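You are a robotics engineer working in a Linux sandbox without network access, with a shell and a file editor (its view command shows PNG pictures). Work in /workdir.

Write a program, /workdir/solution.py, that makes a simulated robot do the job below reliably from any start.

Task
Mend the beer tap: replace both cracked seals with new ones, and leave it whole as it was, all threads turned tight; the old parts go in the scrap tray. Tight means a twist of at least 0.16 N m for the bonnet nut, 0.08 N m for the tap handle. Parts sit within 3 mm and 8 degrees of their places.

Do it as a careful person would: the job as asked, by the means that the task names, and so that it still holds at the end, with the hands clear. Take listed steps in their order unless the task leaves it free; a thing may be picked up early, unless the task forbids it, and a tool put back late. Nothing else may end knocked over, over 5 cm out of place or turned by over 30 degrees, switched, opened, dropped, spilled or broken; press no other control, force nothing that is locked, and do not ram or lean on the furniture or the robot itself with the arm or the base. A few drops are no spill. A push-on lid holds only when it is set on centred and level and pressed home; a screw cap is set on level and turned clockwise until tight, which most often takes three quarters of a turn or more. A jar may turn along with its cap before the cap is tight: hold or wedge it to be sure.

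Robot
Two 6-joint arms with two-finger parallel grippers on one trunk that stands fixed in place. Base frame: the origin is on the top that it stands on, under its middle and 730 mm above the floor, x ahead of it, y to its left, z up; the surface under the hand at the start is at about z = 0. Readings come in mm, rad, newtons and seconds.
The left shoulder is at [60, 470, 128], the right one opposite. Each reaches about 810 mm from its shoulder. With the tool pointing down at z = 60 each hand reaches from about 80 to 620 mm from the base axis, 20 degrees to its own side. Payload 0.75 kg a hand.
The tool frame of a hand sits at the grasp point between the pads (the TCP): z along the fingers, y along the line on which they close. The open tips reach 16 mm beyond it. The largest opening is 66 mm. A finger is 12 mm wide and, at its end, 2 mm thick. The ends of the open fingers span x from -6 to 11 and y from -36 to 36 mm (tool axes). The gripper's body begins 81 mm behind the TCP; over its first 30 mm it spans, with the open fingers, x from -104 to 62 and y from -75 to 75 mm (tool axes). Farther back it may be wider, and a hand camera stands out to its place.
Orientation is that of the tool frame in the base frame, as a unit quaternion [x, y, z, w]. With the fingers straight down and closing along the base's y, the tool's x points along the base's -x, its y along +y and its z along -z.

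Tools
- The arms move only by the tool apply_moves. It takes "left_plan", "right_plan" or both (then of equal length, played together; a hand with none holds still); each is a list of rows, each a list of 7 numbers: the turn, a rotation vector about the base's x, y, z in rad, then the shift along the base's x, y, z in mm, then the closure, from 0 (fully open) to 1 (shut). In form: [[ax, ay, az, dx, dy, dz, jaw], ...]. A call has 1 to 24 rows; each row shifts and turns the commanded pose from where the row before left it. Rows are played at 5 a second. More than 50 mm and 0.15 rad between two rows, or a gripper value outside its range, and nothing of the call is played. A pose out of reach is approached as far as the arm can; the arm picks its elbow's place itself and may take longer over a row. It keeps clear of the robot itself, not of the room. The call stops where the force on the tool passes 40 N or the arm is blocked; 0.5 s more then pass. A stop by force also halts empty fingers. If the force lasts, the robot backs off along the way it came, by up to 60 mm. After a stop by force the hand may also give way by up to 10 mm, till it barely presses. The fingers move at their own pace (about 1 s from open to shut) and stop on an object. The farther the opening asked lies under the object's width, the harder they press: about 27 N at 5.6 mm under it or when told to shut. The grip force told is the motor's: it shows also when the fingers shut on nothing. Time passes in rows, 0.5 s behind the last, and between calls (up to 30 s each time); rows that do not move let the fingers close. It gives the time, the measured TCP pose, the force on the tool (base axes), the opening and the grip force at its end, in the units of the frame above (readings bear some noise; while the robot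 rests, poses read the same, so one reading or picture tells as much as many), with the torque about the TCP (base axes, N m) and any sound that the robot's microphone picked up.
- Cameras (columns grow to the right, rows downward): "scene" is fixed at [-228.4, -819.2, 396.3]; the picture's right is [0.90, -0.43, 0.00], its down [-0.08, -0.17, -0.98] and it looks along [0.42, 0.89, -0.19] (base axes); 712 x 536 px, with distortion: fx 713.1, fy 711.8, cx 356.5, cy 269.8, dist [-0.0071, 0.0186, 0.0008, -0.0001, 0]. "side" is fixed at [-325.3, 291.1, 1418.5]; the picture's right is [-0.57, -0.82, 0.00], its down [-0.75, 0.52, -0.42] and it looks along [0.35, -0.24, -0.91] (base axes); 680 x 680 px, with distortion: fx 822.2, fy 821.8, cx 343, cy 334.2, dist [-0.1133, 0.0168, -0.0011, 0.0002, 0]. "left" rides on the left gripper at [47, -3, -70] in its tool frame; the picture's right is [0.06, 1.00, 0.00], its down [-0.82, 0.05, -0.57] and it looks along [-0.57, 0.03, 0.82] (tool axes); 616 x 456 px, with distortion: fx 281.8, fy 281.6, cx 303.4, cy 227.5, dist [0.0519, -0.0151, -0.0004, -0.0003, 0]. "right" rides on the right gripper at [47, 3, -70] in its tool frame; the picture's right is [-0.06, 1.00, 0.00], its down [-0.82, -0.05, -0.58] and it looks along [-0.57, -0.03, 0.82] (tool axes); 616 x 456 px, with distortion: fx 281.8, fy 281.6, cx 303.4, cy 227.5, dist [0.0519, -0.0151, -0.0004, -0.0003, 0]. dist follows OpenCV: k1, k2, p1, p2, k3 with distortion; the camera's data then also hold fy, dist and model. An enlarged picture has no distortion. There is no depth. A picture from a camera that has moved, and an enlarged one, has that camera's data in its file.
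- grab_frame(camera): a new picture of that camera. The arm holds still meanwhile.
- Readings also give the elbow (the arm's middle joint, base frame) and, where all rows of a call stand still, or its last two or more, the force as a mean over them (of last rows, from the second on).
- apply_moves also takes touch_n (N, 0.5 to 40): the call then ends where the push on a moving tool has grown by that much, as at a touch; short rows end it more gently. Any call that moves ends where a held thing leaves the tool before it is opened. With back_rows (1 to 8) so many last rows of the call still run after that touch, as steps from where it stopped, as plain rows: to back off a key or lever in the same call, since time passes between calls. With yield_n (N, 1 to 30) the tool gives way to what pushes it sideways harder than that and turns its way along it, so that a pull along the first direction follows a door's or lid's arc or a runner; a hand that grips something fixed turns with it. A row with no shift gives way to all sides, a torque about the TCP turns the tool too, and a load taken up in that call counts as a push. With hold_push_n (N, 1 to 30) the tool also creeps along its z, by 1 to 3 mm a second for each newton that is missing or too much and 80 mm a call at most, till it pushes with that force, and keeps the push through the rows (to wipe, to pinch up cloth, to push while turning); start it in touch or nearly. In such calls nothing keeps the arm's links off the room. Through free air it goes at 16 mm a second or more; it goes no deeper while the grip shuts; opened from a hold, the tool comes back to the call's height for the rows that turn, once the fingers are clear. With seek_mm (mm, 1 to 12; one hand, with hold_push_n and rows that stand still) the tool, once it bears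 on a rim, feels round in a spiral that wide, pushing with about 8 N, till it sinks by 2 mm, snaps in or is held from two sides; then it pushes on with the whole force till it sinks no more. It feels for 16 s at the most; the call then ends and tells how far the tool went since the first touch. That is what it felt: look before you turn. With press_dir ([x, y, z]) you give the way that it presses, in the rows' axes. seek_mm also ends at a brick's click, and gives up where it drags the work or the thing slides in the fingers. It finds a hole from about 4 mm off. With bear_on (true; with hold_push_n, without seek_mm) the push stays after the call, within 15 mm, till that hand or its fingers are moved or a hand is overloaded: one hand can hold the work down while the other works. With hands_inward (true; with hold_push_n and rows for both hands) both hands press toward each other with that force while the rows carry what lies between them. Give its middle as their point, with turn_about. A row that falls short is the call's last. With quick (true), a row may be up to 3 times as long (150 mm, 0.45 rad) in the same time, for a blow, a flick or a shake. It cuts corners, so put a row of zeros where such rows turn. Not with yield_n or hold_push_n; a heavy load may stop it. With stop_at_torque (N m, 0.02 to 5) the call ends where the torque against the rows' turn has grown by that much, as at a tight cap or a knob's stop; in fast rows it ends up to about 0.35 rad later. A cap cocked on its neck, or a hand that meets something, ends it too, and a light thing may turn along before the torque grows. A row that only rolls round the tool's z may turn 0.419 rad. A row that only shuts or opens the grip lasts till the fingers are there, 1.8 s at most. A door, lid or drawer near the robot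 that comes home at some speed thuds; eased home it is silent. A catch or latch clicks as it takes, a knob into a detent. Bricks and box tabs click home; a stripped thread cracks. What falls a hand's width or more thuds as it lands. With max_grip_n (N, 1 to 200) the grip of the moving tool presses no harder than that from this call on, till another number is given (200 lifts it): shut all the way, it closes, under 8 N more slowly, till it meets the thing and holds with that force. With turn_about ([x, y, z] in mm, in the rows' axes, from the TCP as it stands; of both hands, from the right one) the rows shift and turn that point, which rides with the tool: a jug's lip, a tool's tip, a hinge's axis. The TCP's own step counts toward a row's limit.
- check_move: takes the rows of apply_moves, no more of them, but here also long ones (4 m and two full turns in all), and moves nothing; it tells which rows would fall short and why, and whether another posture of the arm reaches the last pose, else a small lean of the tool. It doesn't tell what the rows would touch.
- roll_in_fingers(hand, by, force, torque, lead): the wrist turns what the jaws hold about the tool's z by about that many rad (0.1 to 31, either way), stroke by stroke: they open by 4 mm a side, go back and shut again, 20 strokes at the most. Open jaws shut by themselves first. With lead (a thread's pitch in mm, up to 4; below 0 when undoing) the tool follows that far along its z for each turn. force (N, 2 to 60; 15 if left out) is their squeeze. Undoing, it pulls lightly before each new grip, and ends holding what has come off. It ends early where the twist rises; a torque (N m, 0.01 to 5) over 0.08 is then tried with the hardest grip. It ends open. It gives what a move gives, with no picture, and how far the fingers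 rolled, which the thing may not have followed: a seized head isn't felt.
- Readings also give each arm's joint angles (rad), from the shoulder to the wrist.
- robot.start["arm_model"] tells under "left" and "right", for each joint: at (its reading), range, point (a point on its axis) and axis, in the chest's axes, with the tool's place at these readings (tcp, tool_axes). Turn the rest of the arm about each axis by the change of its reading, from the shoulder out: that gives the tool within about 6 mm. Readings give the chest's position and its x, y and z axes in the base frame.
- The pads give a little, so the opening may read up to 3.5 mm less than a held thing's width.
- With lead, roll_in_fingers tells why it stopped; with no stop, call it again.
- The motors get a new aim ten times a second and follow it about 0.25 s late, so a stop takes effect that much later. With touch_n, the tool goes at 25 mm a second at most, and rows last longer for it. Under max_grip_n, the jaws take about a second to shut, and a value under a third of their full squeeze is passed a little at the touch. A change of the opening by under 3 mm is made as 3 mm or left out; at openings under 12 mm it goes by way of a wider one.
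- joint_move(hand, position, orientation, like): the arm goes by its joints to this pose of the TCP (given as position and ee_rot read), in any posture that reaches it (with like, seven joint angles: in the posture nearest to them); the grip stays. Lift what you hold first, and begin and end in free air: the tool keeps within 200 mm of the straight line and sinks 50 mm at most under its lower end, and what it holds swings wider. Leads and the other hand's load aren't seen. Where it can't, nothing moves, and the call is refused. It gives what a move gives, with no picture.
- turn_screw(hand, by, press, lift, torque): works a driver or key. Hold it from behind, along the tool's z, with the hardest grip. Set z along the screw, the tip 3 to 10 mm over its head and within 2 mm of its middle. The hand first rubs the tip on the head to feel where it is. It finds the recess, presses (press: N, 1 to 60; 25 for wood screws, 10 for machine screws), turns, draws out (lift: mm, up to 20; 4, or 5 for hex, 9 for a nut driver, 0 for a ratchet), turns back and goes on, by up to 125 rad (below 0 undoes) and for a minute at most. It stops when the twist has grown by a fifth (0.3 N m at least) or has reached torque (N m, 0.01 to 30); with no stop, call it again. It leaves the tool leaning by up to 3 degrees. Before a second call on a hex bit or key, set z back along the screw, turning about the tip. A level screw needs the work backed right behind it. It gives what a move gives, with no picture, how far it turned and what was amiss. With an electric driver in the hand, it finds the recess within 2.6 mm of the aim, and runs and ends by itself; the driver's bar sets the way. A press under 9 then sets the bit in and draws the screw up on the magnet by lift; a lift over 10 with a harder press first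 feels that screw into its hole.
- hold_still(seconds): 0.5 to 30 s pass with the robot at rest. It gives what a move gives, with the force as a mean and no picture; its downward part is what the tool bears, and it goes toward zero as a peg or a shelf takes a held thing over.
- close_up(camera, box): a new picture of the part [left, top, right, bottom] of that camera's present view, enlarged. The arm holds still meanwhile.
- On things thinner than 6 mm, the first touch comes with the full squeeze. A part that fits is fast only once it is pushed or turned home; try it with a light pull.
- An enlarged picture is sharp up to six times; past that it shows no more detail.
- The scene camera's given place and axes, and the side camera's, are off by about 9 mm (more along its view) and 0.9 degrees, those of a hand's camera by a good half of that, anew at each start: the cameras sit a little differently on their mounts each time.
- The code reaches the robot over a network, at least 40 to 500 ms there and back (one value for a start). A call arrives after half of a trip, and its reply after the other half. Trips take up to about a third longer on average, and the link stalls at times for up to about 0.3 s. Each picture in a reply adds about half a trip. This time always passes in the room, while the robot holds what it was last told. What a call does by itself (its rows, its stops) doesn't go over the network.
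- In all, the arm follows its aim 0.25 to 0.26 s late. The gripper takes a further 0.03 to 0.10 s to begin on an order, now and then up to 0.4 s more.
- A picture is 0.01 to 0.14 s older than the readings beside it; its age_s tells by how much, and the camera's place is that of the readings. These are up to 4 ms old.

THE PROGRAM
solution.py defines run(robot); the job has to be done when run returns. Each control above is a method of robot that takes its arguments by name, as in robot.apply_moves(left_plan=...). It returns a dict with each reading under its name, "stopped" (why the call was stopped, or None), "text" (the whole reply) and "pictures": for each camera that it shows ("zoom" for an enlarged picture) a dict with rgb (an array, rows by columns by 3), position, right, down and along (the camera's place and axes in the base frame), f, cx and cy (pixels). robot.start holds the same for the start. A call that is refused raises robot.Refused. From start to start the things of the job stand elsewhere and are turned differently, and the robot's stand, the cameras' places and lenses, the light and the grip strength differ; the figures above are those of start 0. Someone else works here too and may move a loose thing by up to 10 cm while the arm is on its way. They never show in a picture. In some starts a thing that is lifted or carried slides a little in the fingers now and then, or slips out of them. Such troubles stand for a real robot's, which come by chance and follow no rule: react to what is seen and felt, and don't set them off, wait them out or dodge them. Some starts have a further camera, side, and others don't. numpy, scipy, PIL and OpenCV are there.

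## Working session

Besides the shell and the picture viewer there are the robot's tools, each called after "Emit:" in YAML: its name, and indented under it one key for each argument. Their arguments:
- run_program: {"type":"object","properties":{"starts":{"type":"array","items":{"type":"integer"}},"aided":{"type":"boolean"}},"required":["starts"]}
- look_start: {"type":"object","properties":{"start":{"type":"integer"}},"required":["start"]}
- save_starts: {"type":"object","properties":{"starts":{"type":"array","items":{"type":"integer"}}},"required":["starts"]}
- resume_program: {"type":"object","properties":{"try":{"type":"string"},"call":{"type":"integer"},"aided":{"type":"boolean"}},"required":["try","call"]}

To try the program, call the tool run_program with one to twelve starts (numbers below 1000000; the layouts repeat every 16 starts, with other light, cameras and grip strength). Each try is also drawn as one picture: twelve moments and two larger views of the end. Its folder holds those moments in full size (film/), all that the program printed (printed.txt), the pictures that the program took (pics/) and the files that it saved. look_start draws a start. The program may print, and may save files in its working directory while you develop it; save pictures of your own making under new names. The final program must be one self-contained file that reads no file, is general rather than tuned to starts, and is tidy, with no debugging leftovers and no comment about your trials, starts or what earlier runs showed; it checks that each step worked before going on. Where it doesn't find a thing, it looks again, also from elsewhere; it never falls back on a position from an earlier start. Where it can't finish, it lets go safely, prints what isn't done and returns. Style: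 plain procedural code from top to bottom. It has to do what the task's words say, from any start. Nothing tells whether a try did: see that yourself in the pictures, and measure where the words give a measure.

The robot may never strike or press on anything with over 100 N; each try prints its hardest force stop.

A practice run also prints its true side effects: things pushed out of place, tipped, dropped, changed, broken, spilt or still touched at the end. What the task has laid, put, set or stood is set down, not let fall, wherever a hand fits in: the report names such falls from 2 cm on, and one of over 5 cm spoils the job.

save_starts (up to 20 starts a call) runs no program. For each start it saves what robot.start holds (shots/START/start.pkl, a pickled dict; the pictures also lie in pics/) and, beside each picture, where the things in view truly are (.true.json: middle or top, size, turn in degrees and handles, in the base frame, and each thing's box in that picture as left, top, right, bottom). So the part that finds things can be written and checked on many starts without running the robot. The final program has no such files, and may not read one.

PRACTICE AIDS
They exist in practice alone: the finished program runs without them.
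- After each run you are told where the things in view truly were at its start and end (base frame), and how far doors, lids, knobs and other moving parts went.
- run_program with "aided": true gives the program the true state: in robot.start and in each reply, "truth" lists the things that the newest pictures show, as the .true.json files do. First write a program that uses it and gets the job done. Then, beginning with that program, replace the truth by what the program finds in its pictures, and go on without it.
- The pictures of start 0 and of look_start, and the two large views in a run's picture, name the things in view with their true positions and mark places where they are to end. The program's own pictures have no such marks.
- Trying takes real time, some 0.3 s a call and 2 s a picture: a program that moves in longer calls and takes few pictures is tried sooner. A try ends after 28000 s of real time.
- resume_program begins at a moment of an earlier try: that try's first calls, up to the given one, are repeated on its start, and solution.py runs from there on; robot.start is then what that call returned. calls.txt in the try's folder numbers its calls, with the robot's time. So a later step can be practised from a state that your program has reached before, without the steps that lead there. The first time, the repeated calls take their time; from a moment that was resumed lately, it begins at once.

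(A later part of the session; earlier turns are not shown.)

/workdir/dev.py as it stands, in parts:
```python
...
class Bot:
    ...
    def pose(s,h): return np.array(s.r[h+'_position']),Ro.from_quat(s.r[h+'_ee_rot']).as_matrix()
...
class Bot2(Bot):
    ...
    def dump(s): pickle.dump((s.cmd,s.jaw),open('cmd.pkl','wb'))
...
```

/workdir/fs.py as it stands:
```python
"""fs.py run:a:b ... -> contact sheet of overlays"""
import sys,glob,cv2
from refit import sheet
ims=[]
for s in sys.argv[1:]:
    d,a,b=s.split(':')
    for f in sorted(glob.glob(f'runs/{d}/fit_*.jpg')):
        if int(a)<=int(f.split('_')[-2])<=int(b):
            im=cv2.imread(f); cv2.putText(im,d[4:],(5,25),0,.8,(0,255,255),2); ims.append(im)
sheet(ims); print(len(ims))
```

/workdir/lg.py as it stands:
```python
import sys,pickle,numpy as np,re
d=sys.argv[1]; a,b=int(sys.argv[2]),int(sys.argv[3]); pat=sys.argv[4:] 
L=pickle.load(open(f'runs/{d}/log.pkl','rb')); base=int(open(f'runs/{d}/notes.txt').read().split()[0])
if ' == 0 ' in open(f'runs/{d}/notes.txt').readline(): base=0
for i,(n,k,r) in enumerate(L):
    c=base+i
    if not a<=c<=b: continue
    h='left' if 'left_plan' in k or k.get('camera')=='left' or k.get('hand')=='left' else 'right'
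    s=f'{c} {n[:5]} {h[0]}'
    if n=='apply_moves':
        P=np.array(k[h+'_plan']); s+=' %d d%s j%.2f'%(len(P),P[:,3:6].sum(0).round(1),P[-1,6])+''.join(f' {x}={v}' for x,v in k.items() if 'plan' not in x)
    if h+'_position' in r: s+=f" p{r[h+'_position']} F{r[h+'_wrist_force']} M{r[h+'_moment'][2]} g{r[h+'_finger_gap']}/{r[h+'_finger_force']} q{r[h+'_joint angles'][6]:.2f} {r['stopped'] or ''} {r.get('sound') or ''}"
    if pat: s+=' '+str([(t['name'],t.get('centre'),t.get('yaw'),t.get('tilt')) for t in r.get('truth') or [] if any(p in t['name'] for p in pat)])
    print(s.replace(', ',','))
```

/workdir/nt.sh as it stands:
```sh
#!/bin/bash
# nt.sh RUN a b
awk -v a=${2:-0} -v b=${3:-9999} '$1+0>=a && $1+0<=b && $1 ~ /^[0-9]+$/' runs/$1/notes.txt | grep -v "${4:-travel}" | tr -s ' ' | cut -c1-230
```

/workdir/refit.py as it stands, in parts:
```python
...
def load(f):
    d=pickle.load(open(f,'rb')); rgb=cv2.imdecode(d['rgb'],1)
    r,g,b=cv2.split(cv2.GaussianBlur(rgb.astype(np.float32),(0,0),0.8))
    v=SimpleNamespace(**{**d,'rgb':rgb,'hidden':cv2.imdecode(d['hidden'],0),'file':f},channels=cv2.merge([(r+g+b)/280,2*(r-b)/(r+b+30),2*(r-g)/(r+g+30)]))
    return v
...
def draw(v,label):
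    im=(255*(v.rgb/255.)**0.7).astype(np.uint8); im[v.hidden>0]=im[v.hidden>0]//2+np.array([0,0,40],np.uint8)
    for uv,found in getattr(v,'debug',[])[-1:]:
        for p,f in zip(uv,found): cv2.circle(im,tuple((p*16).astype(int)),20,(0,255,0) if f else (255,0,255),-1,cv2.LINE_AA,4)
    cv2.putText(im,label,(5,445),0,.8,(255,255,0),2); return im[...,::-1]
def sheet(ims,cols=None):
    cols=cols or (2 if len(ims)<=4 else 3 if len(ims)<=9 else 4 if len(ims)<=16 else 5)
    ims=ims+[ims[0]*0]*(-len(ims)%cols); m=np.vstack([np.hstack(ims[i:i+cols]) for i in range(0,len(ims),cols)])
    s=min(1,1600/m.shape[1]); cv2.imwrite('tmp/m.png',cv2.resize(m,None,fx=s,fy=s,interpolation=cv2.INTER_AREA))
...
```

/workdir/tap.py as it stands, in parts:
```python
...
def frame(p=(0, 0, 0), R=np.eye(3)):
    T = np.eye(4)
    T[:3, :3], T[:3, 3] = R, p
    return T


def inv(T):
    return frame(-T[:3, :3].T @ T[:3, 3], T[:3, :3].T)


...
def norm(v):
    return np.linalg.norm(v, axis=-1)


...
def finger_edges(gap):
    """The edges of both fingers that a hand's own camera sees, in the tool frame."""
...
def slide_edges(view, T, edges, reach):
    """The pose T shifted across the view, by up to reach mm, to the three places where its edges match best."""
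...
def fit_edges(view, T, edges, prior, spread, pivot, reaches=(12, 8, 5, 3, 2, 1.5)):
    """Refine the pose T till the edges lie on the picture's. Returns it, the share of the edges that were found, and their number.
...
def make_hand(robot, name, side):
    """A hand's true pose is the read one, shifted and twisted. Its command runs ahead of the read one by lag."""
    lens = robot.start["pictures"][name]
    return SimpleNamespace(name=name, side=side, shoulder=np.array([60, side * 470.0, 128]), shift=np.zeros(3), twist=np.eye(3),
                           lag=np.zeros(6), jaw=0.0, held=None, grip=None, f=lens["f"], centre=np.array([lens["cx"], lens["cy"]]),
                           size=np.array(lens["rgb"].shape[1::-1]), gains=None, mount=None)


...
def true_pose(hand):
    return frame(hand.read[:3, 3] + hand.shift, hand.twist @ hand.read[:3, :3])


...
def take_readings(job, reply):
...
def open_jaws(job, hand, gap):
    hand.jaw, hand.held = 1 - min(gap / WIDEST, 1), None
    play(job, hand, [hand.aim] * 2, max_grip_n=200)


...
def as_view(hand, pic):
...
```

```bash
cd /workdir; ./nt.sh 072_start61 0 112 zzz | cut -c1-190; python fs.py 072_start61:42:60
```

```text
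2 == 0 find the tap and the new seals
2 travel left [50.0 170.0 335.0] via [339.7 335.0] merit 0.00
5 camera 0.47 [4.7 0.6 3.0]
7 travel left [140.0 170.0 335.0] via [334.7 335.0] merit 0.00
10 travel left [230.0 170.0 335.0] via [335.5 335.0] merit 0.00
13 travel left [320.0 170.0 335.0] via [335.5 335.0] merit 0.00
16 travel left [230.0 360.0 200.0] via [337.9 200.0] merit 0.00
17 travel right [50.0 -170.0 335.0] via [339.4 335.0] merit 0.00
20 camera 1.00 [2.9 3.5 -3.4]
22 travel right [140.0 -170.0 335.0] via [335.6 335.0] merit 0.00
25 travel right [230.0 -170.0 335.0] via [335.1 335.0] merit 0.00
28 travel right [320.0 -170.0 335.0] via [337.8 335.0] merit 0.00
31 tap left 0.95 335 [1.7 -2.3 -0.1] [-0.1 0.2 -0.3]
31 tap left 0.94 175 [0.2 0.1 -0.5] [0.1 0.0 0.4]
31 tap left 0.88 455 [-1.6 1.7 0.3] [0.0 -0.2 -0.1]
31 tap left 0.94 303 [-0.3 1.6 0.8] [0.1 -0.0 -0.1]
31 tap right 0.88 36 [-0.2 1.4 0.4] [0.7 -0.0 0.4]
31 tap right 0.88 36 [-0.4 1.6 0.5] [0.9 0.1 0.2]
31 tap right 0.98 123 [0.0 1.0 0.0] [0.4 -0.3 0.2]
31 tap right 0.93 488 [-0.2 -0.8 -0.2] [-0.4 0.2 -0.2]
31 tap right 0.93 164 [-1.8 1.0 -0.3] [-0.4 0.1 -0.1]
31 spot [177.0 155.0 8.0]
32 travel right [230.0 -360.0 200.0] via [337.4 200.0] merit 0.00
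33 travel left [177.0 155.0 64.5] via [185.4 64.5] merit 0.00
36 loose lower new seal 0.87 [177.2 160.4 0.0] 2 8
36 spot [337.9 116.4 8.0]
37 travel left [337.9 116.4 64.5] via [194.8 194.8] merit 0.00
40 tap left 0.37 30 [-2.0 6.5 3.2] [0.5 0.4 -0.1]
40 tap left 0.83 58 [-11.5 6.6 0.6] [0.8 1.0 0.1]
42 loose upper new seal 0.94 [350.3 107.6 4.5] 25 38429988423344000000000430
42 SURVEY [268.7 46.4 0.0] 0.90 [array([177., 160.]), array([350., 108.])]
42 TRUTH [(w seal,186,164,5,-20,0),( lever,275,50,109,-90,0),(w seal,345,120,9,-162,23),(et nut,275,50,103,-90,0),(handle,275,50,175,-90,0)]
42 == 1 unscrew the tap handle
42 TAKE left tap handle
43 grip 3.10 [0.0 -0.0 0.0 0.9]
43 travel left [268.7 46.4 240.0] via [257.6 257.6] merit 0.00
46 tap left 0.87 382 [2.1 0.5 0.0] [-0.2 0.2 0.0]
48 askew tap handle [66.2 47.1 49.6 29.5 52.0 38.7 51.6 35.4 51.1] [0.0 -0.1 0.3] 0.18
52 settled 1 [0.5 1.0 0.1] lag [0.4 1.7 8.8] [-1.5 -0.6 0.0] elbow 0.80 [-1.1 -0.4 -0.0]
54 tap left 0.90 412 [0.2 -0.2 -0.0] [-0.0 -0.1 -0.0]
56 part tap handle 0.77 [-0.3 0.1 0.8] [0.2 -0.2 0.0]
57 settled 0 [0.5 -0.2 -0.2] lag [0.6 1.6 8.7] [-1.7 -0.7 0.0] elbow 0.86 [-0.3 -0.2 -0.0]
59 gap 0.00
59 TROUBLE the fingers missed the tap handle
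61 FIND tap handle
62 travel left [268.7 46.4 257.7] via [262.2 257.7] merit 0.00
65 tap left 0.86 392 [-0.0 -0.2 -0.0] [-0.2 0.1 0.1]
67 askew tap handle [69.4 45.4 50.4 36.3 33.0 33.3 51.4 29.8 55.4] [0.3 -0.5 0.1] 0.37
67 TAKE left tap handle
68 grip 3.14 [-0.2 -0.3 0.0 -14.1]
68 travel left [268.7 46.1 240.2] via [268.9 240.2] merit 0.00
71 tap left 0.85 370 [0.4 -2.4 0.3] [-0.1 0.0 0.1]
73 askew tap handle [62.3 47.8 44.4 36.9 43.3 40.3 34.2 29.8 53.7] [0.4 -0.4 0.1] 0.38
76 settled 0 [-0.6 -0.1 -0.6] lag [0.3 1.6 8.4] [-1.7 -0.8 0.0] elbow 0.85 [-0.0 -0.2 0.0]
78 tap left 0.83 381 [0.3 -0.0 -0.3] [0.1 -0.1 -0.0]
80 part tap handle 0.75 [-0.4 0.1 1.0] [0.1 0.2 -0.0]
81 settled 0 [-0.0 0.1 -0.2] lag [0.3 1.6 8.3] [-1.8 -0.8 -0.0] elbow 0.88 [-0.2 0.0 -0.1]
83 gap 0.00
83 TROUBLE the fingers missed the tap handle
85 FIND tap handle
86 travel left [268.7 46.4 257.7] via [263.3 257.7] merit 0.00
89 tap left 0.79 353 [-0.7 1.9 0.2] [0.0 0.1 -0.2]
91 askew tap handle [64.5 39.8 37.7 31.7 38.9 30.6 44.9 39.5 51.6] [0.0 -0.6 0.1] 0.14
91 TAKE left tap handle
92 grip 3.18 [0.1 -0.1 0.0 15.9]
92 travel left [268.7 45.7 240.2] via [268.2 240.2] merit 0.00
95 tap left 0.82 371 [-1.6 3.2 0.1] [0.1 -0.1 0.0]
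97 askew tap handle [60.3 47.1 42.8 34.1 28.8 39.0 50.0 40.8 48.1] [0.0 -0.6 0.1] 0.22
100 settled 0 [0.4 -0.2 -0.1] lag [0.5 1.6 8.2] [-1.9 -0.8 0.1] elbow 0.81 [-0.3 0.0 0.2]
102 tap left 0.85 400 [0.0 0.0 -0.2] [-0.1 -0.1 0.2]
104 part tap handle 0.73 [-0.0 0.2 0.3] [0.1 0.3 -0.0]
106 settled 1 [-0.1 0.6 0.6] lag [0.7 1.6 8.9] [-1.9 -0.7 -0.1] elbow 0.85 [0.1 0.2 -0.0]
108 gap 22.70
109 STOP left stopped in row 3 (left hand): the held thing left the tool; the commanded pose is now the measured one
109 TROUBLE the tap handle has slipped out of the fingers
111 FIND tap handle
112 travel left [268.7 46.4 257.7] via [276.9 257.7] merit 0.00
5
```

View /workdir/tmp/m.png

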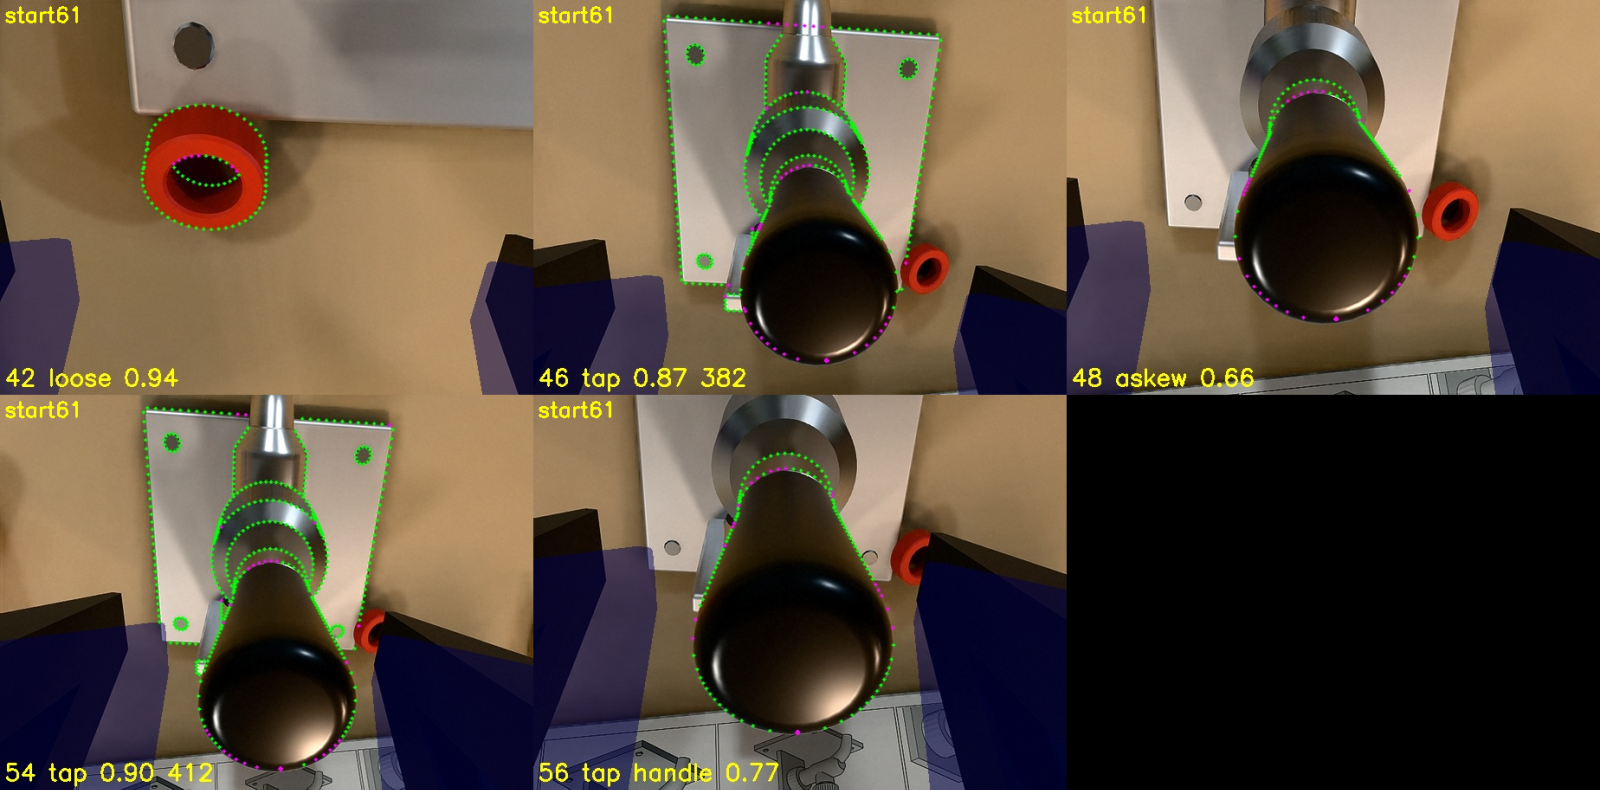

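```bash
cd /workdir && grep -H " camera " runs/0[5-7]*/notes.txt | sed 's/runs.//; s/.notes.txt//' | tr -s ' ' | awk '{print $3,$1,$4,$5,$6}' | sort -n | head -14; echo; grep -h " camera " runs/0[5-7]*/notes.txt | tr -d '[]' | awk '$3>0.8{print $4,$5,$6}' | python -c "
import sys,numpy as np
a=np.loadtxt(sys.stdin); print(len(a),a.mean(0),a.std(0),a.min(0),a.max(0))"; ls runs/072_start61/pics | head -12; cat refit.py | head -40; cat dev.py
```

```text
0.42 071_start63:20 [-5.2 4.4 -3.7]
0.42 072_start63:20 [-5.3 4.3 -3.6]
0.47 071_start61:5 [4.8 0.2 2.9]
0.47 072_start61:5 [4.7 0.6 3.0]
0.74 071_start63:5 [4.0 0.0 0.4]
0.74 072_start63:5 [4.0 0.1 0.6]
0.79 071_start62:20 [5.0 -2.3 -0.5]
0.79 072_start62:20 [4.9 -2.4 -0.6]
0.91 068_start36:20 [2.3 -2.2 -8.6]
0.92 068_start49:5 [0.2 -2.4 3.8]
0.93 071_start65:5 [-0.1 -4.4 4.6]
0.93 072_start65:5 [0.0 -4.5 4.7]
0.97 068_start41:20 [9.8 -2.8 -6.7]
0.97 071_start64:5 [0.2 2.5 3.1]

40 [ 0.7125 -1.115  -1.4325] [3.90379223 2.71427246 4.87341705] [ -8.3  -5.8 -10.1] [10.5  4.6  7.2]
000_left.json
000_left.png
000_right.json
000_right.png
000_scene.json
000_scene.png
000_side.json
000_side.png
006_zoom.json
006_zoom.png
008_zoom.json
008_zoom.png
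"""refit.py 'glob of view files' name  -> refit with the present models, contact sheet"""
import sys,glob,pickle,cv2,numpy as np,tap
from tap import *
np.set_printoptions(precision=2,suppress=True,linewidth=200)
def fresh():
    class R:
        start={'pictures':{h:{'f':1,'cx':1,'cy':1,'rgb':np.zeros((1,1,3))} for h in('left','right')}}
    tr,sw=tap.take_readings,tap.swing_to; tap.take_readings=tap.swing_to=lambda *a:None
    j=tap.begin(R); tap.take_readings,tap.swing_to=tr,sw
    return {t.name:t for t in j.parts+[j.tap,j.tray,j.block]}
MK=fresh()
def load(f):
    d=pickle.load(open(f,'rb')); rgb=cv2.imdecode(d['rgb'],1)
    r,g,b=cv2.split(cv2.GaussianBlur(rgb.astype(np.float32),(0,0),0.8))
    v=SimpleNamespace(**{**d,'rgb':rgb,'hidden':cv2.imdecode(d['hidden'],0),'file':f},channels=cv2.merge([(r+g+b)/280,2*(r-b)/(r+b+30),2*(r-g)/(r+g+30)]))
    return v
def again(t):
    return Thing(**{**vars(MK[t.name]),'pose':t.pose})
def rebuilt(v):
    thing,others,spread,pivot,slide,*sq=v.call
    if thing.name=='tap':
        parts=[]
        parts=[MK[name] for name in v.extra]
        t=assembly(thing.pose,parts)
    else: t=again(thing)
    return t,[again(o) for o in others],spread,pivot,slide,*sq
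def draw(v,label):
    im=(255*(v.rgb/255.)**0.7).astype(np.uint8); im[v.hidden>0]=im[v.hidden>0]//2+np.array([0,0,40],np.uint8)
    for uv,found in getattr(v,'debug',[])[-1:]:
        for p,f in zip(uv,found): cv2.circle(im,tuple((p*16).astype(int)),20,(0,255,0) if f else (255,0,255),-1,cv2.LINE_AA,4)
    cv2.putText(im,label,(5,445),0,.8,(255,255,0),2); return im[...,::-1]
def sheet(ims,cols=None):
    cols=cols or (2 if len(ims)<=4 else 3 if len(ims)<=9 else 4 if len(ims)<=16 else 5)
    ims=ims+[ims[0]*0]*(-len(ims)%cols); m=np.vstack([np.hstack(ims[i:i+cols]) for i in range(0,len(ims),cols)])
    s=min(1,1600/m.shape[1]); cv2.imwrite('tmp/m.png',cv2.resize(m,None,fx=s,fy=s,interpolation=cv2.INTER_AREA))
def views(pat,name):
    for f in sorted(glob.glob(f'runs/{pat}.pkl')):
        d=pickle.load(open(f,'rb'))
        if name in d['name'] and d.get('call'): yield load(f)
if __name__=='__main__':
"""Development helpers (not part of the final program)."""
import numpy as np, pickle, time
from scipy.spatial.transform import Rotation as Ro
np.set_printoptions(precision=2,suppress=True,linewidth=160)
def rot(v): return Ro.from_rotvec(v).as_matrix()
def vec(R): return Ro.from_matrix(R).as_rotvec()
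def down(yaw): return rot([0,0,yaw])@np.diag([-1.,1,-1])
class Rec:
    """wraps robot, logs all calls into log.pkl"""
    def __init__(s,robot):
        s.robot=robot; s.start=robot.start; s.Refused=robot.Refused; s.log=[('start',{},robot.start)]
    def __getattr__(s,name):
        f=getattr(s.robot,name)
        def g(**k):
            r=f(**k); s.log.append((name,k,r)); return r
        return g
    def save(s):
        import cv2
        out=[]
        for n,k,r in s.log:
            r=dict(r); r['pictures']={c:{**p,'rgb':cv2.imencode('.png',p['rgb'])[1]} for c,p in r.get('pictures',{}).items()}
            out.append((n,k,r))
        pickle.dump(out,open('log.pkl','wb'))
def load(d):
    import cv2
    L=pickle.load(open(d+'/log.pkl','rb'))
    for n,k,r in L:
        for c,p in r.get('pictures',{}).items(): p['rgb']=cv2.imdecode(p['rgb'],1)
    return L
class Bot:
    def __init__(s,robot):
        s.robot=robot; s.r=robot.start; s.jaw={'left':0.,'right':0.}; s.v=True
    def pose(s,h): return np.array(s.r[h+'_position']),Ro.from_quat(s.r[h+'_ee_rot']).as_matrix()
    def show(s,h,tag=''):
        r=s.r
        if s.v: print(tag,r['t'],r[h+'_position'],np.degrees(vec(s.pose(h)[1]@down(0).T)),'F',r[h+'_wrist_force'],r[h+'_moment'],'gap',r[h+'_finger_gap'],r[h+'_finger_force'],r['stopped'],r.get('sound',''))
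    def rows(s,h,rows,**k):
        s.r=s.robot.apply_moves(**{h+'_plan':[[float(x) for x in q] for q in rows]},**k); return s.r
    def step(s,h,dp,w=(0,0,0),jaw=None,speed=35,rest=0,**k):
        if jaw is not None: s.jaw[h]=jaw
        n=max(1,int(np.ceil(max(np.linalg.norm(dp)/speed,np.linalg.norm(w)/0.14))))
        rows=[[*(np.array(w)/n),*(np.array(dp)/n),s.jaw[h]]]*n+[[0]*6+[s.jaw[h]]]*rest
        for i in range(0,len(rows),24):
            r=s.rows(h,rows[i:i+24],**k)
            if r['stopped']: break
        s.show(h,'step'); return r
    def go(s,h,p,R,jaw=None,**k):
        q,Q=s.pose(h); return s.step(h,np.array(p)-q,vec(R@Q.T),jaw,**k)
    def zoom(s,cam,box): return s.robot.close_up(camera=cam,box=[int(round(b)) for b in box])['pictures']['zoom']
    def grab(s,cam): return s.robot.grab_frame(camera=cam)['pictures'][cam]
def proj(c,p):
    d=np.array(p,float)-c['position']; z=d@c['along']
    return np.stack([c['cx']+c['f']*(d@c['right'])/z, c['cy']+c['f']*(d@c['down'])/z],-1)
def truth(robot,names=('tap handle','tap lever','bonnet nut','cracked seal')):
    for n,k,r in robot.log[::-1]:
        if 'truth' in r:
            print('   ',[(t['name'],t['centre'],t['yaw'],t['tilt']) for t in r['truth'] if any(x in t['name'] for x in names) and 'centre' in t]); return
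def txt(r): print('   TXT',[l for l in r['text'].split('\n') if not l.startswith(('t:','left_','chest','right_','right joints','left joints'))])
# ---- kinematics (j: waist, shoulder, elbow, roll, pitch, roll) all with right-arm sign convention
L1=np.hypot(300,60); A1=np.arctan2(60,300); L2=300.; L3=199.7
def ik(h,p,R):
    w=np.array(p)-L3*R[:,2]-[60,470 if h=='left' else -470,128]
    q1=np.arctan2(w[1],w[0]); r=np.hypot(w[0],w[1]); d=np.hypot(r,w[2])
    e=np.arccos(np.clip((d*d-L1*L1-L2*L2)/(2*L1*L2),-1,1))
    q2=np.arctan2(r,w[2])-np.arctan2(L2*np.sin(e),L1+L2*np.cos(e))
    F=rot([0,0,q1])@rot([0,q2+e,0]); M=F.T@R
    q5=np.arccos(M[2,2]); q4=np.arctan2(M[1,2],M[0,2]); q6=np.arctan2(M[2,1],-M[2,0])
    return np.array([q1,q2,e,q4,q5,q6])
def fk(h,q):
    F=rot([0,0,q[0]])@rot([0,q[1],0]); G=F@rot([0,q[2],0]); R=G@rot([0,0,q[3]])@rot([0,q[4],0])@rot([0,0,q[5]])
    return np.array([60,470 if h=='left' else -470,128])+L1*F[:,2]+L2*G[:,2]+L3*R[:,2],R
class Bot2(Bot):
    """tracks the commanded pose"""
    def __init__(s,robot,cmd=None):
        super().__init__(robot); s.cmd={h:s.pose(h) for h in ('left','right')}
        if cmd: s.cmd.update(cmd)
    def rows(s,h,rows,**k):
        for i in range(0,len(rows),24):
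            r=super().rows(h,rows[i:i+24],**k); p,R=s.cmd[h]
            for q in rows[i:i+24]: p=p+q[3:6]; R=rot(q[:3])@R
            s.cmd[h]=s.pose(h) if r['stopped'] else (p,R)
            if r['stopped']: break
        return r
    def to(s,h,p,R,jaw=None,**k):
        q,Q=s.cmd[h]; return s.step(h,np.array(p)-q,vec(R@Q.T),jaw,**k)
    def roll(s,h,a,jaw,dz=0):
        ax=-s.cmd[h][1][:,2]; n=int(np.ceil(abs(a)/0.4))
        return [[*(ax*a/n),0,0,dz/n,jaw]]*n
    def dump(s): pickle.dump((s.cmd,s.jaw),open('cmd.pkl','wb'))
    def restore(s,d): s.cmd,s.jaw=pickle.load(open(f'/workdir/runs/{d}/cmd.pkl','rb'))
def stay(jaw,n=1): return [[0]*6+[jaw]]*n
def cmd_at(B,d,prev,ncalls):
    """commanded pose after the first ncalls of run d (resumed from run prev)"""
    B.restore(prev)
    for n,k,r in load('/workdir/runs/'+d)[1:1+ncalls]:
        if n!='apply_moves': continue
        for h in ('left','right'):
            if h+'_plan' in k:
                p,R=B.cmd[h]
                for q in k[h+'_plan']: p=p+q[3:6]; R=rot(q[:3])@R; B.jaw[h]=q[6]
                B.cmd[h]=(np.array(r[h+'_position']),Ro.from_quat(r[h+'_ee_rot']).as_matrix()) if r['stopped'] else (p,R)
```

```bash
cd /workdir && cat > tmp/c0.py <<'EOF'
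import glob,pickle,cv2,numpy as np,os
out={}
for d in sorted(glob.glob('runs/0[5-7]*')):
    if not os.path.exists(d+'/notes.txt') or ' == 0 ' not in open(d+'/notes.txt').readline(): continue
    L=pickle.load(open(d+'/log.pkl','rb')); s=d.split('start')[1]
    for h in('left','right'):
        I=[i for i,(n,k,r) in enumerate(L[:40]) if n=='close_up' and k['camera']==h]
        out[s,h]=[(L[i][2]['pictures']['zoom'],{k:v for k,v in L[i-1][2].items() if k not in('truth','pictures')}) for i in I[:5]],L[0][2]['pictures'][h],{k:v for k,v in L[0][2].items() if k not in('truth','pictures')}
pickle.dump(out,open('tmp/cal.pkl','wb')); print(len(out))
EOF
./py tmp/c0.py; cat > tmp/c1.py <<'EOF'
import pickle,cv2,numpy as np,tap,sys
from tap import *
from refit import draw,sheet
D=pickle.load(open('tmp/cal.pkl','rb'))
def getview(key,i=0):
    pics,p0,r0=D[key]; pic,r=pics[i]; pic={**pic,'rgb':cv2.imdecode(pic['rgb'],1)}
    class R: start={'pictures':{key[1]:{**p0,'rgb':cv2.imdecode(p0['rgb'],1)}}}
    hand=make_hand(R,key[1],1); take_readings(SimpleNamespace(hands=[hand]),r)
    v=as_view(hand,pic); v.hidden[:]=0
    return hand,v
if __name__=='__main__':
    ims=[]
    for key in [('61','left'),('63','right'),('63','left'),('62','right'),('36','right'),('60','left')]:
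        hand,view=getview(key); tool=true_pose(hand); edges=finger_edges(hand.gap)
        o=[]
        for st in slide_edges(view,tool,edges,11)[::-1]:
            T,share,_=fit_edges(view,st,edges,tool,[0.008]*3+[5]*3,hand.mount[:3,3],(25,16,10,6,4,2,1.5,1.5)); o.append((round(share,2),(inv(tool)@T)[:3,3].round(1)))
        print(key,o); ims.append(draw(view,str(key)))
    sheet(ims)
EOF
./py tmp/c1.py
```

```text
94
('61', 'left') [(np.float64(1.0), array([ 10.1,  -4. , -11. ])), (np.float64(1.0), array([ 10.1,  -4. , -11. ])), (np.float64(0.47), array([4.7, 0.6, 3. ]))]
('63', 'right') [(np.float64(0.99), array([-12.7,  -0.5,  11.7])), (np.float64(0.99), array([-12.7,  -0.5,  11.7])), (np.float64(0.42), array([-5.3,  4.3, -3.6]))]
('63', 'left') [(np.float64(0.74), array([4. , 0.1, 0.6])), (np.float64(0.92), array([ 6.6, -2.5, -7.8])), (np.float64(0.74), array([4. , 0.1, 0.6]))]
('62', 'right') [(np.float64(0.79), array([ 4.2, -3.3,  1.6])), (np.float64(0.93), array([ 5.9, -1.1, -4.1])), (np.float64(0.79), array([ 4.9, -2.4, -0.6]))]
('36', 'right') [(np.float64(0.8), array([ 0.7, -4.1, -3.9])), (np.float64(0.91), array([ 2.3, -2.2, -8.6])), (np.float64(0.91), array([ 2.3, -2.2, -8.6]))]
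('60', 'left') [(np.float64(0.99), array([ 1.3,  0.2, -5.6])), (np.float64(0.99), array([ 1.3,  0.2, -5.6])), (np.float64(0.99), array([ 1.3,  0.2, -5.6]))]
```

View /workdir/tmp/m.png

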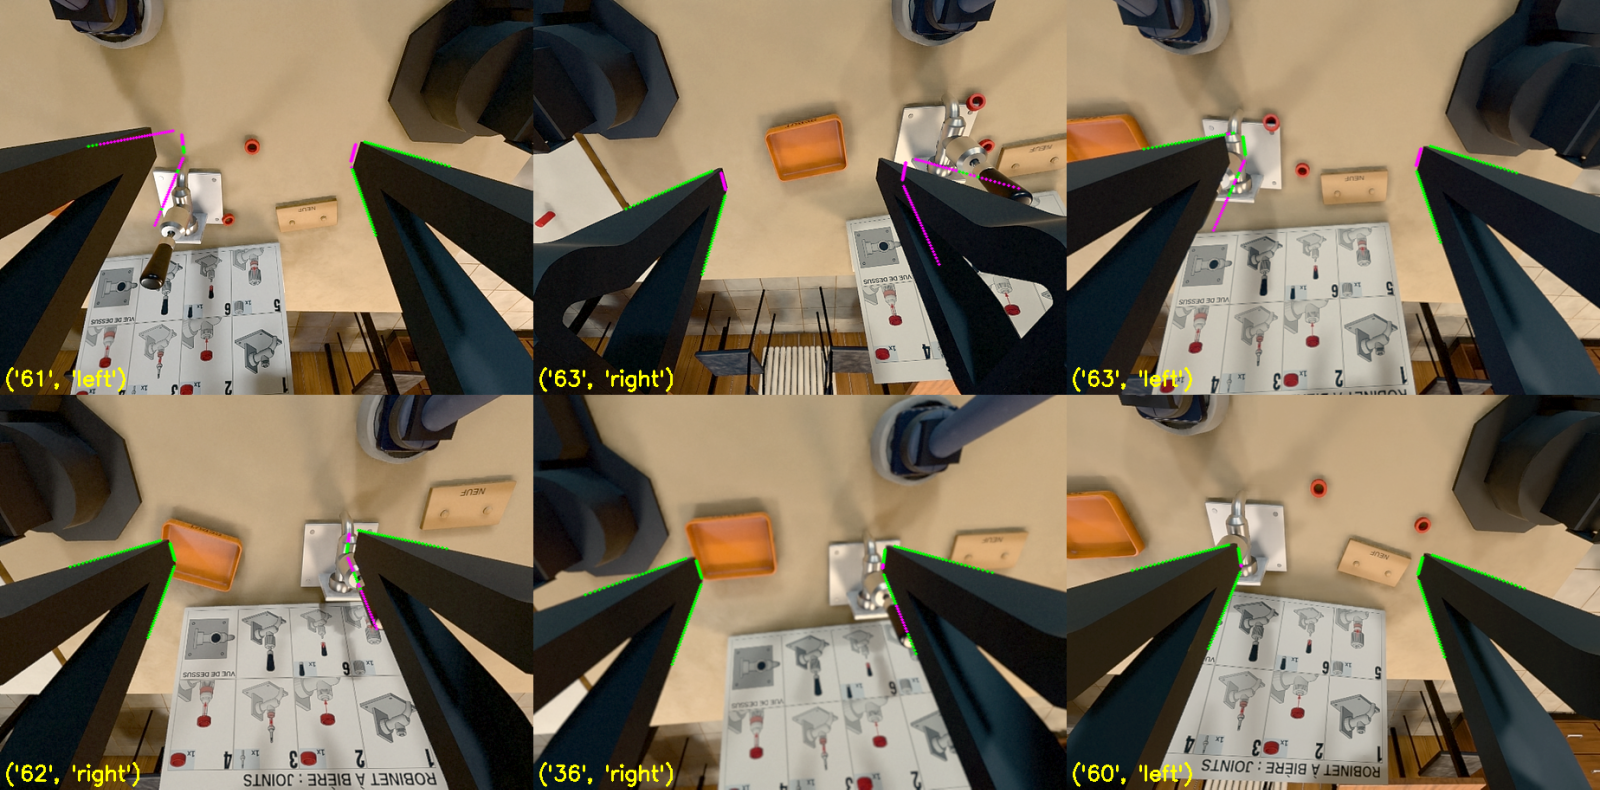

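```bash
cd /workdir && cat > tmp/c2.py <<'EOF'
from c1 import *
import time
def cal(hand,view):
    tool=true_pose(hand); edges=finger_edges(hand.gap)
    starts=[T for nearer in (-16,-8,0,8,16) for T in slide_edges(view,frame(nearer*view.pose[:3,2])@tool,edges,16)[:2]]
    fits=[fit_edges(view,T,edges,tool,[0.008]*3+[6]*3,hand.mount[:3,3],(16,10,6,4,2,1.5,1.5)) for T in starts]
    T,share,_=max(fits,key=lambda f:f[1])
    return share,(inv(tool)@T)[:3,3],sum(f[1]>share-0.02 for f in fits)
A=[]
for key in D:
    t=time.time()
    hand,view=getview(key); a=cal(hand,view); dt=time.time()-t
    view.channels=np.max([getview(key,i)[1].channels for i in range(len(D[key][0]))],0); b=cal(hand,view)
    A.append([a[0],b[0],*(a[1]-b[1]),*b[1]])
    if min(a[0],b[0])<0.98 or norm(a[1]-b[1])>0.5: print(key,np.round(a[0],2),a[1].round(1),a[2],'|',np.round(b[0],2),b[1].round(1),b[2],round(dt,1))
A=np.array(A); print(A.mean(0),A.std(0),A.min(0),A.max(0),sep='\n')
EOF
cd /workdir && PYTHONPATH=tmp ./py tmp/c2.py
```

```text
Traceback (most recent call last):
  File "/workdir/tmp/c2.py", line 1, in <module>
    from c1 import *
  File "/workdir/tmp/c1.py", line 1, in <module>
    import pickle,cv2,numpy as np,tap,sys
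ModuleNotFoundError: No module named 'cv2'
```

```bash
cd /workdir && ./nt.sh 072_start74 257 365 'travel\|settled' | cut -c1-170;  python lg.py 072_start74 284 320 'cracked' | grep -v 'hold_\|close' | sed 's/F\[[^ ]*//; s/M[-0-9.]* //; s/max_grip_n=200//; s/cracked seal//g' | cut -c1-200; python fs.py 072_start74:268:330
```

```text
257 TRUTH [(w seal,354,111,11,109,36),( lever,275,52,161,-95,1),(w seal,145,49,5,-161,0),(et nut,330,268,20,14,0),(handle,188,137,35,-24,0),(d seal,275,51,93,-102,0),(d s
257 == 6 scrap the lower cracked seal
260 tray [0.0 -5.0 0.0]
260 ready? right 12.13
260 TAKE right lower cracked seal
261 grip 12.43 [8.0 0.1 -0.0 -89.5]
264 tap right 0.82 258 [-0.2 0.2 -1.4] [-0.0 0.7 0.4]
266 askew lower cracked seal [64.1 0.0 47.2 59.6 66.2 44.4 0.0 0.0 0.0] [-0.4 1.0 0.1] 0.21
271 tap right 0.83 243 [0.3 0.1 -0.4] [-0.1 0.1 -0.2]
273 part lower cracked seal 0.69 [-0.1 0.1 -0.1] [0.1 0.1 0.0]
284 pinch 21.40 20.60 4.50
289 pinch 21.40 20.60 3.70
294 pinch 21.40 20.50 4.70
299 pinch 21.40 20.20 4.90
304 pinch 21.90 21.90 1.00
304 gap 21.90
307 in hand 0.83 7 [-3.4 -0.2 30.2] [0.0 -17.5 0.0]
307 SET DOWN right lower cracked seal [296.3 -187.2 7.0] 3
312 in hand 0.00 7 [-3.4 -0.2 30.2] [0.0 -17.5 0.0]
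314 in hand 0.00 7 [-3.4 -0.2 30.2] [0.0 -17.5 0.0]
317 TROUBLE the lower cracked seal isn't in the fingers
319 FIND lower cracked seal
323 loose lower cracked seal 0.00 [295.8 -187.0 4.0] 0 0
349 tap left 0.00 0 [-0.0 0.0 0.0] [0.0 0.0 0.0]
349 tap left 0.00 0 [-0.0 0.0 0.0] [0.0 0.0 0.0]
349 tap left 0.97 96 [0.2 -0.8 -0.5] [0.4 0.0 -0.2]
349 tap left 0.95 351 [-0.0 -0.4 -1.2] [-0.0 -0.2 -0.2]
349 tap left 0.93 253 [0.3 1.3 0.8] [-0.0 -0.1 -0.2]
349 tap right 0.92 33 [-1.7 -0.4 -1.6] [-0.6 1.4 0.4]
349 tap right 0.89 32 [-1.8 -0.9 -1.8] [-0.9 1.2 0.8]
349 tap right 1.00 21 [-1.9 0.2 -0.5] [-0.2 1.0 0.9]
349 tap right 1.00 22 [-1.3 0.3 -0.4] [-0.4 0.7 1.6]
349 tap right 0.98 250 [-2.1 3.6 -0.2] [0.3 0.2 1.5]
349 tap right 0.93 247 [1.3 1.2 -0.0] [0.4 -0.5 0.2]
349 spot [410.8 -343.0 8.0]
353 loose lower cracked seal 0.00 [410.8 -343.0 0.0] 0 0
353 spot [492.9 -333.5 8.0]
357 loose lower cracked seal 0.00 [492.9 -333.5 -0.0] 0 0
357 spot [143.5 180.6 8.0]
361 loose lower cracked seal 0.00 [143.3 180.7 -0.1] 0 0
361 spot [230.1 183.3 8.0]
365 tap right 0.86 169 [1.2 -7.1 -0.7] [-0.9 -0.4 -1.4]
284 apply r 1 d[0. 0. 0.] j0.68 p[276.1,46.8,107.7]  g20.6/4.5 q2.79   [('',[275.0,50.0,93.0],-101.0,0)]
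285 apply r 2 d[0. 0. 0.] j0.50  p[276.1,46.7,107.8]  g32.6/0.1 q2.79   [('',[275.0,50.0,93.0],-101.0,0)]
286 apply r 2 d[0. 0. 0.] j0.68  p[276.1,46.8,108.1]  g20.6/3.7 q2.79   [('',[275.0,50.0,93.0],-102.0,0)]
287 apply r 1 d[0. 0. 0.] j0.68 p[276.1,46.7,108.2]  g20.6/4.1 q2.79   [('',[275.0,50.0,93.0],-102.0,0)]
288 apply r 1 d[0. 0. 0.] j0.68 p[276.1,46.7,108.3]  g20.6/4.0 q2.79   [('',[275.0,50.0,93.0],-102.0,0)]
289 apply r 1 d[0. 0. 0.] j0.68 p[276.1,46.7,108.3]  g20.6/3.7 q2.79   [('',[275.0,50.0,93.0],-102.0,0)]
290 apply r 2 d[0. 0. 0.] j0.50  p[276.1,46.7,108.5]  g32.6/0.1 q2.79   [('',[275.0,50.0,93.0],-102.0,0)]
291 apply r 2 d[0. 0. 0.] j0.68  p[276.1,46.8,108.8]  g20.5/4.3 q2.79   [('',[275.0,50.0,93.0],-104.0,0)]
292 apply r 1 d[0. 0. 0.] j0.68 p[276.1,46.8,108.9]  g20.5/4.0 q2.79   [('',[275.0,50.0,93.0],-104.0,0)]
293 apply r 1 d[0. 0. 0.] j0.68 p[276.1,46.8,109.0]  g20.5/4.4 q2.79   [('',[275.0,50.0,93.0],-104.0,0)]
294 apply r 1 d[0. 0. 0.] j0.68 p[276.1,46.8,109.0]  g20.5/4.7 q2.79   [('',[275.0,50.0,93.0],-104.0,0)]
295 apply r 2 d[0. 0. 0.] j0.50  p[275.9,47.3,109.1]  g32.5/0.1 q2.79   [('',[275.0,50.0,93.0],-104.0,0)]
296 apply r 2 d[0. 0. 0.] j0.68  p[275.9,47.3,109.1]  g20.2/4.9 q2.79   [('',[275.0,50.0,93.0],-110.0,1)]
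297 apply r 1 d[0. 0. 0.] j0.68 p[275.8,47.3,109.1]  g20.2/4.5 q2.79   [('',[275.0,50.0,93.0],-110.0,1)]
298 apply r 1 d[0. 0. 0.] j0.68 p[275.8,47.3,109.1]  g20.2/5.0 q2.79   [('',[275.0,50.0,93.0],-110.0,1)]
299 apply r 1 d[0. 0. 0.] j0.68 p[275.8,47.3,109.2]  g20.2/4.9 q2.79   [('',[275.0,50.0,93.0],-110.0,1)]
300 apply r 2 d[0. 0. 0.] j0.50  p[275.4,46.7,109.4]  g33.1/0.0 q2.79   [('',[275.0,50.0,93.0],-110.0,0)]
301 apply r 2 d[0. 0. 0.] j0.67  p[275.8,47.2,109.9]  g20.8/0.7 q2.79   [('',[275.0,50.0,93.0],-113.0,0)]
302 apply r 1 d[0. 0. 0.] j0.67 p[275.4,47.3,110.0]  g22.1/1.7 q2.79   [('',[275.0,50.0,93.0],-113.0,0)]
303 apply r 1 d[0. 0. 0.] j0.67 p[275.4,47.3,110.2]  g22.1/1.6 q2.79   [('',[275.0,50.0,93.0],-113.0,0)]
304 apply r 1 d[0. 0. 0.] j0.67 p[275.4,47.3,110.3]  g21.9/1.0 q2.79   [('',[274.0,50.0,93.0],-113.0,0)]
305 apply r 7 d[-0.6 -0.1 50.3] j0.67 p[275.4,48.2,163.6]  g22.1/2.1 q2.80   [('',[274.0,51.0,145.0],-112.0,1)]
308 apply r 16 d[  25.9 -236.2  -84.2] j0.67 p[299.0,-188.3,83.2]  g21.4/0.0 q1.12   [('',[265.0,-79.0,5.0],-51.0,0)]
309 apply r 9 d[0. 0. 0.] j0.67 p[300.4,-188.8,91.6]  g21.4/0.0 q1.12   [('',[265.0,-79.0,5.0],-51.0,0)]
310 apply r 8 d[ 0.4 -0.1 -9.5] j0.67 p[301.3,-188.7,82.2]  g21.4/0.1 q1.11   [('',[265.0,-79.0,5.0],-51.0,0)]
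315 apply r 1 d[0. 0. 0.] j0.67 p[300.8,-188.8,81.1]  g21.4/0.1 q1.11   [('',[266.0,-139.0,9.0],-9.0,0)]
316 apply r 1 d[0. 0. 0.] j0.67 p[300.7,-188.8,81.0]  g21.4/0.1 q1.11   [('',[266.0,-139.0,9.0],-9.0,0)]
317 apply r 1 d[0. 0. 0.] j0.67 p[300.6,-189.1,81.1]  g21.4/0.1 q1.11   [('',[266.0,-139.0,9.0],-9.0,0)]
318 apply r 2 d[0. 0. 0.] j0.49  p[300.6,-189.1,80.9]  g33.4/0.1 q1.11   [('',[266.0,-139.0,9.0],-9.0,0)]
319 apply r 5 d[-0.7 -0.3 49.7] j0.49 p[298.3,-191.1,119.4]  g33.4/0.0 q1.16   [('',[266.0,-139.0,9.0],-9.0,0)]
320 apply r 2 d[0. 0. 0.] j0.00  p[298.4,-190.9,119.9]  g65.4/0.2 q1.16   [('',[266.0,-139.0,9.0],-9.0,0)]
6
```

View /workdir/tmp/m.png

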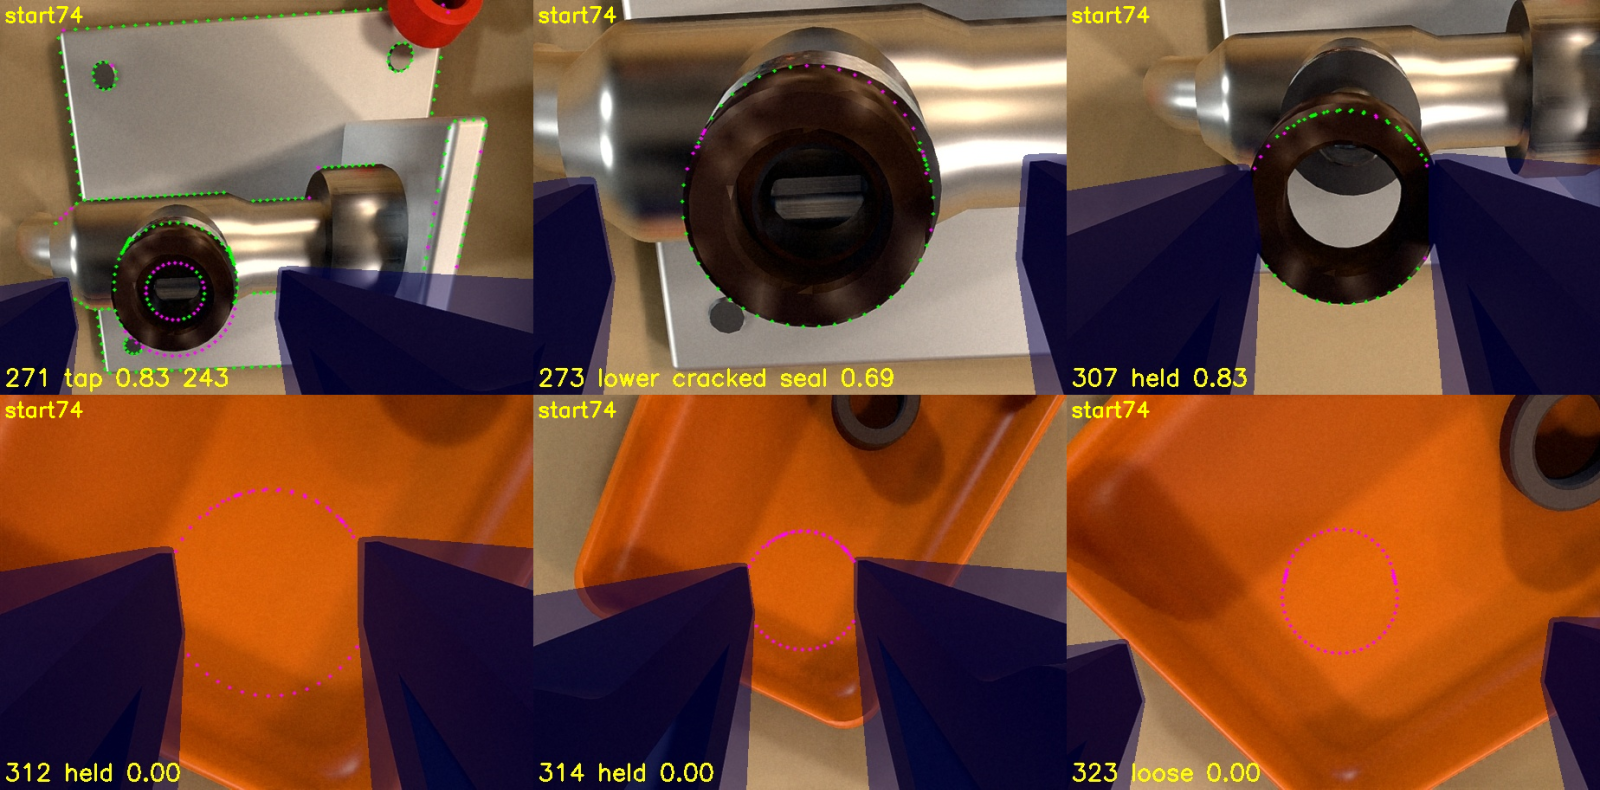

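```bash
cd /workdir && cat py; ./py tmp/c2.py; ./nt.sh 072_start74 268 281
```

```text
#!/bin/bash
PYTHONPATH=/workdir:$PYTHONPATH exec python "$@"
269 settled 0 [-0.4 0.0 0.8] lag [0.8 1.9 0.3] [0.9 -0.3 0.1] elbow 0.69 [0.8 0.1 -0.3]
271 tap right 0.83 243 [0.3 0.1 -0.4] [-0.1 0.1 -0.2]
273 part lower cracked seal 0.69 [-0.1 0.1 -0.1] [0.1 0.1 0.0]
279 settled 5 [-0.7 0.5 0.4] lag [1.2 1.7 10.2] [2.0 -0.9 0.1] elbow 0.75 [0.2 0.2 -0.1]Traceback (most recent call last):
  File "/workdir/tmp/c2.py", line 13, in <module>
    view.channels=np.max([getview(key,i)[1].channels for i in range(len(D[key][0]))],0); b=cal(hand,view)
                          ~~~~~~~^^^^^^^
  File "/workdir/tmp/c1.py", line 8, in getview
    hand=make_hand(R,key[1],1); take_readings(SimpleNamespace(hands=[hand]),r)
                                ~~~~~~~~~~~~~^^^^^^^^^^^^^^^^^^^^^^^^^^^^^^^^^
  File "/workdir/tap.py", line 439, in take_readings
    hand.read = frame(reply[hand.name + "_position"], Rotation.from_quat(reply[hand.name + "_ee_rot"]).as_matrix())
                      ~~~~~^^^^^^^^^^^^^^^^^^^^^^^^^
KeyError: 'left_position'
```

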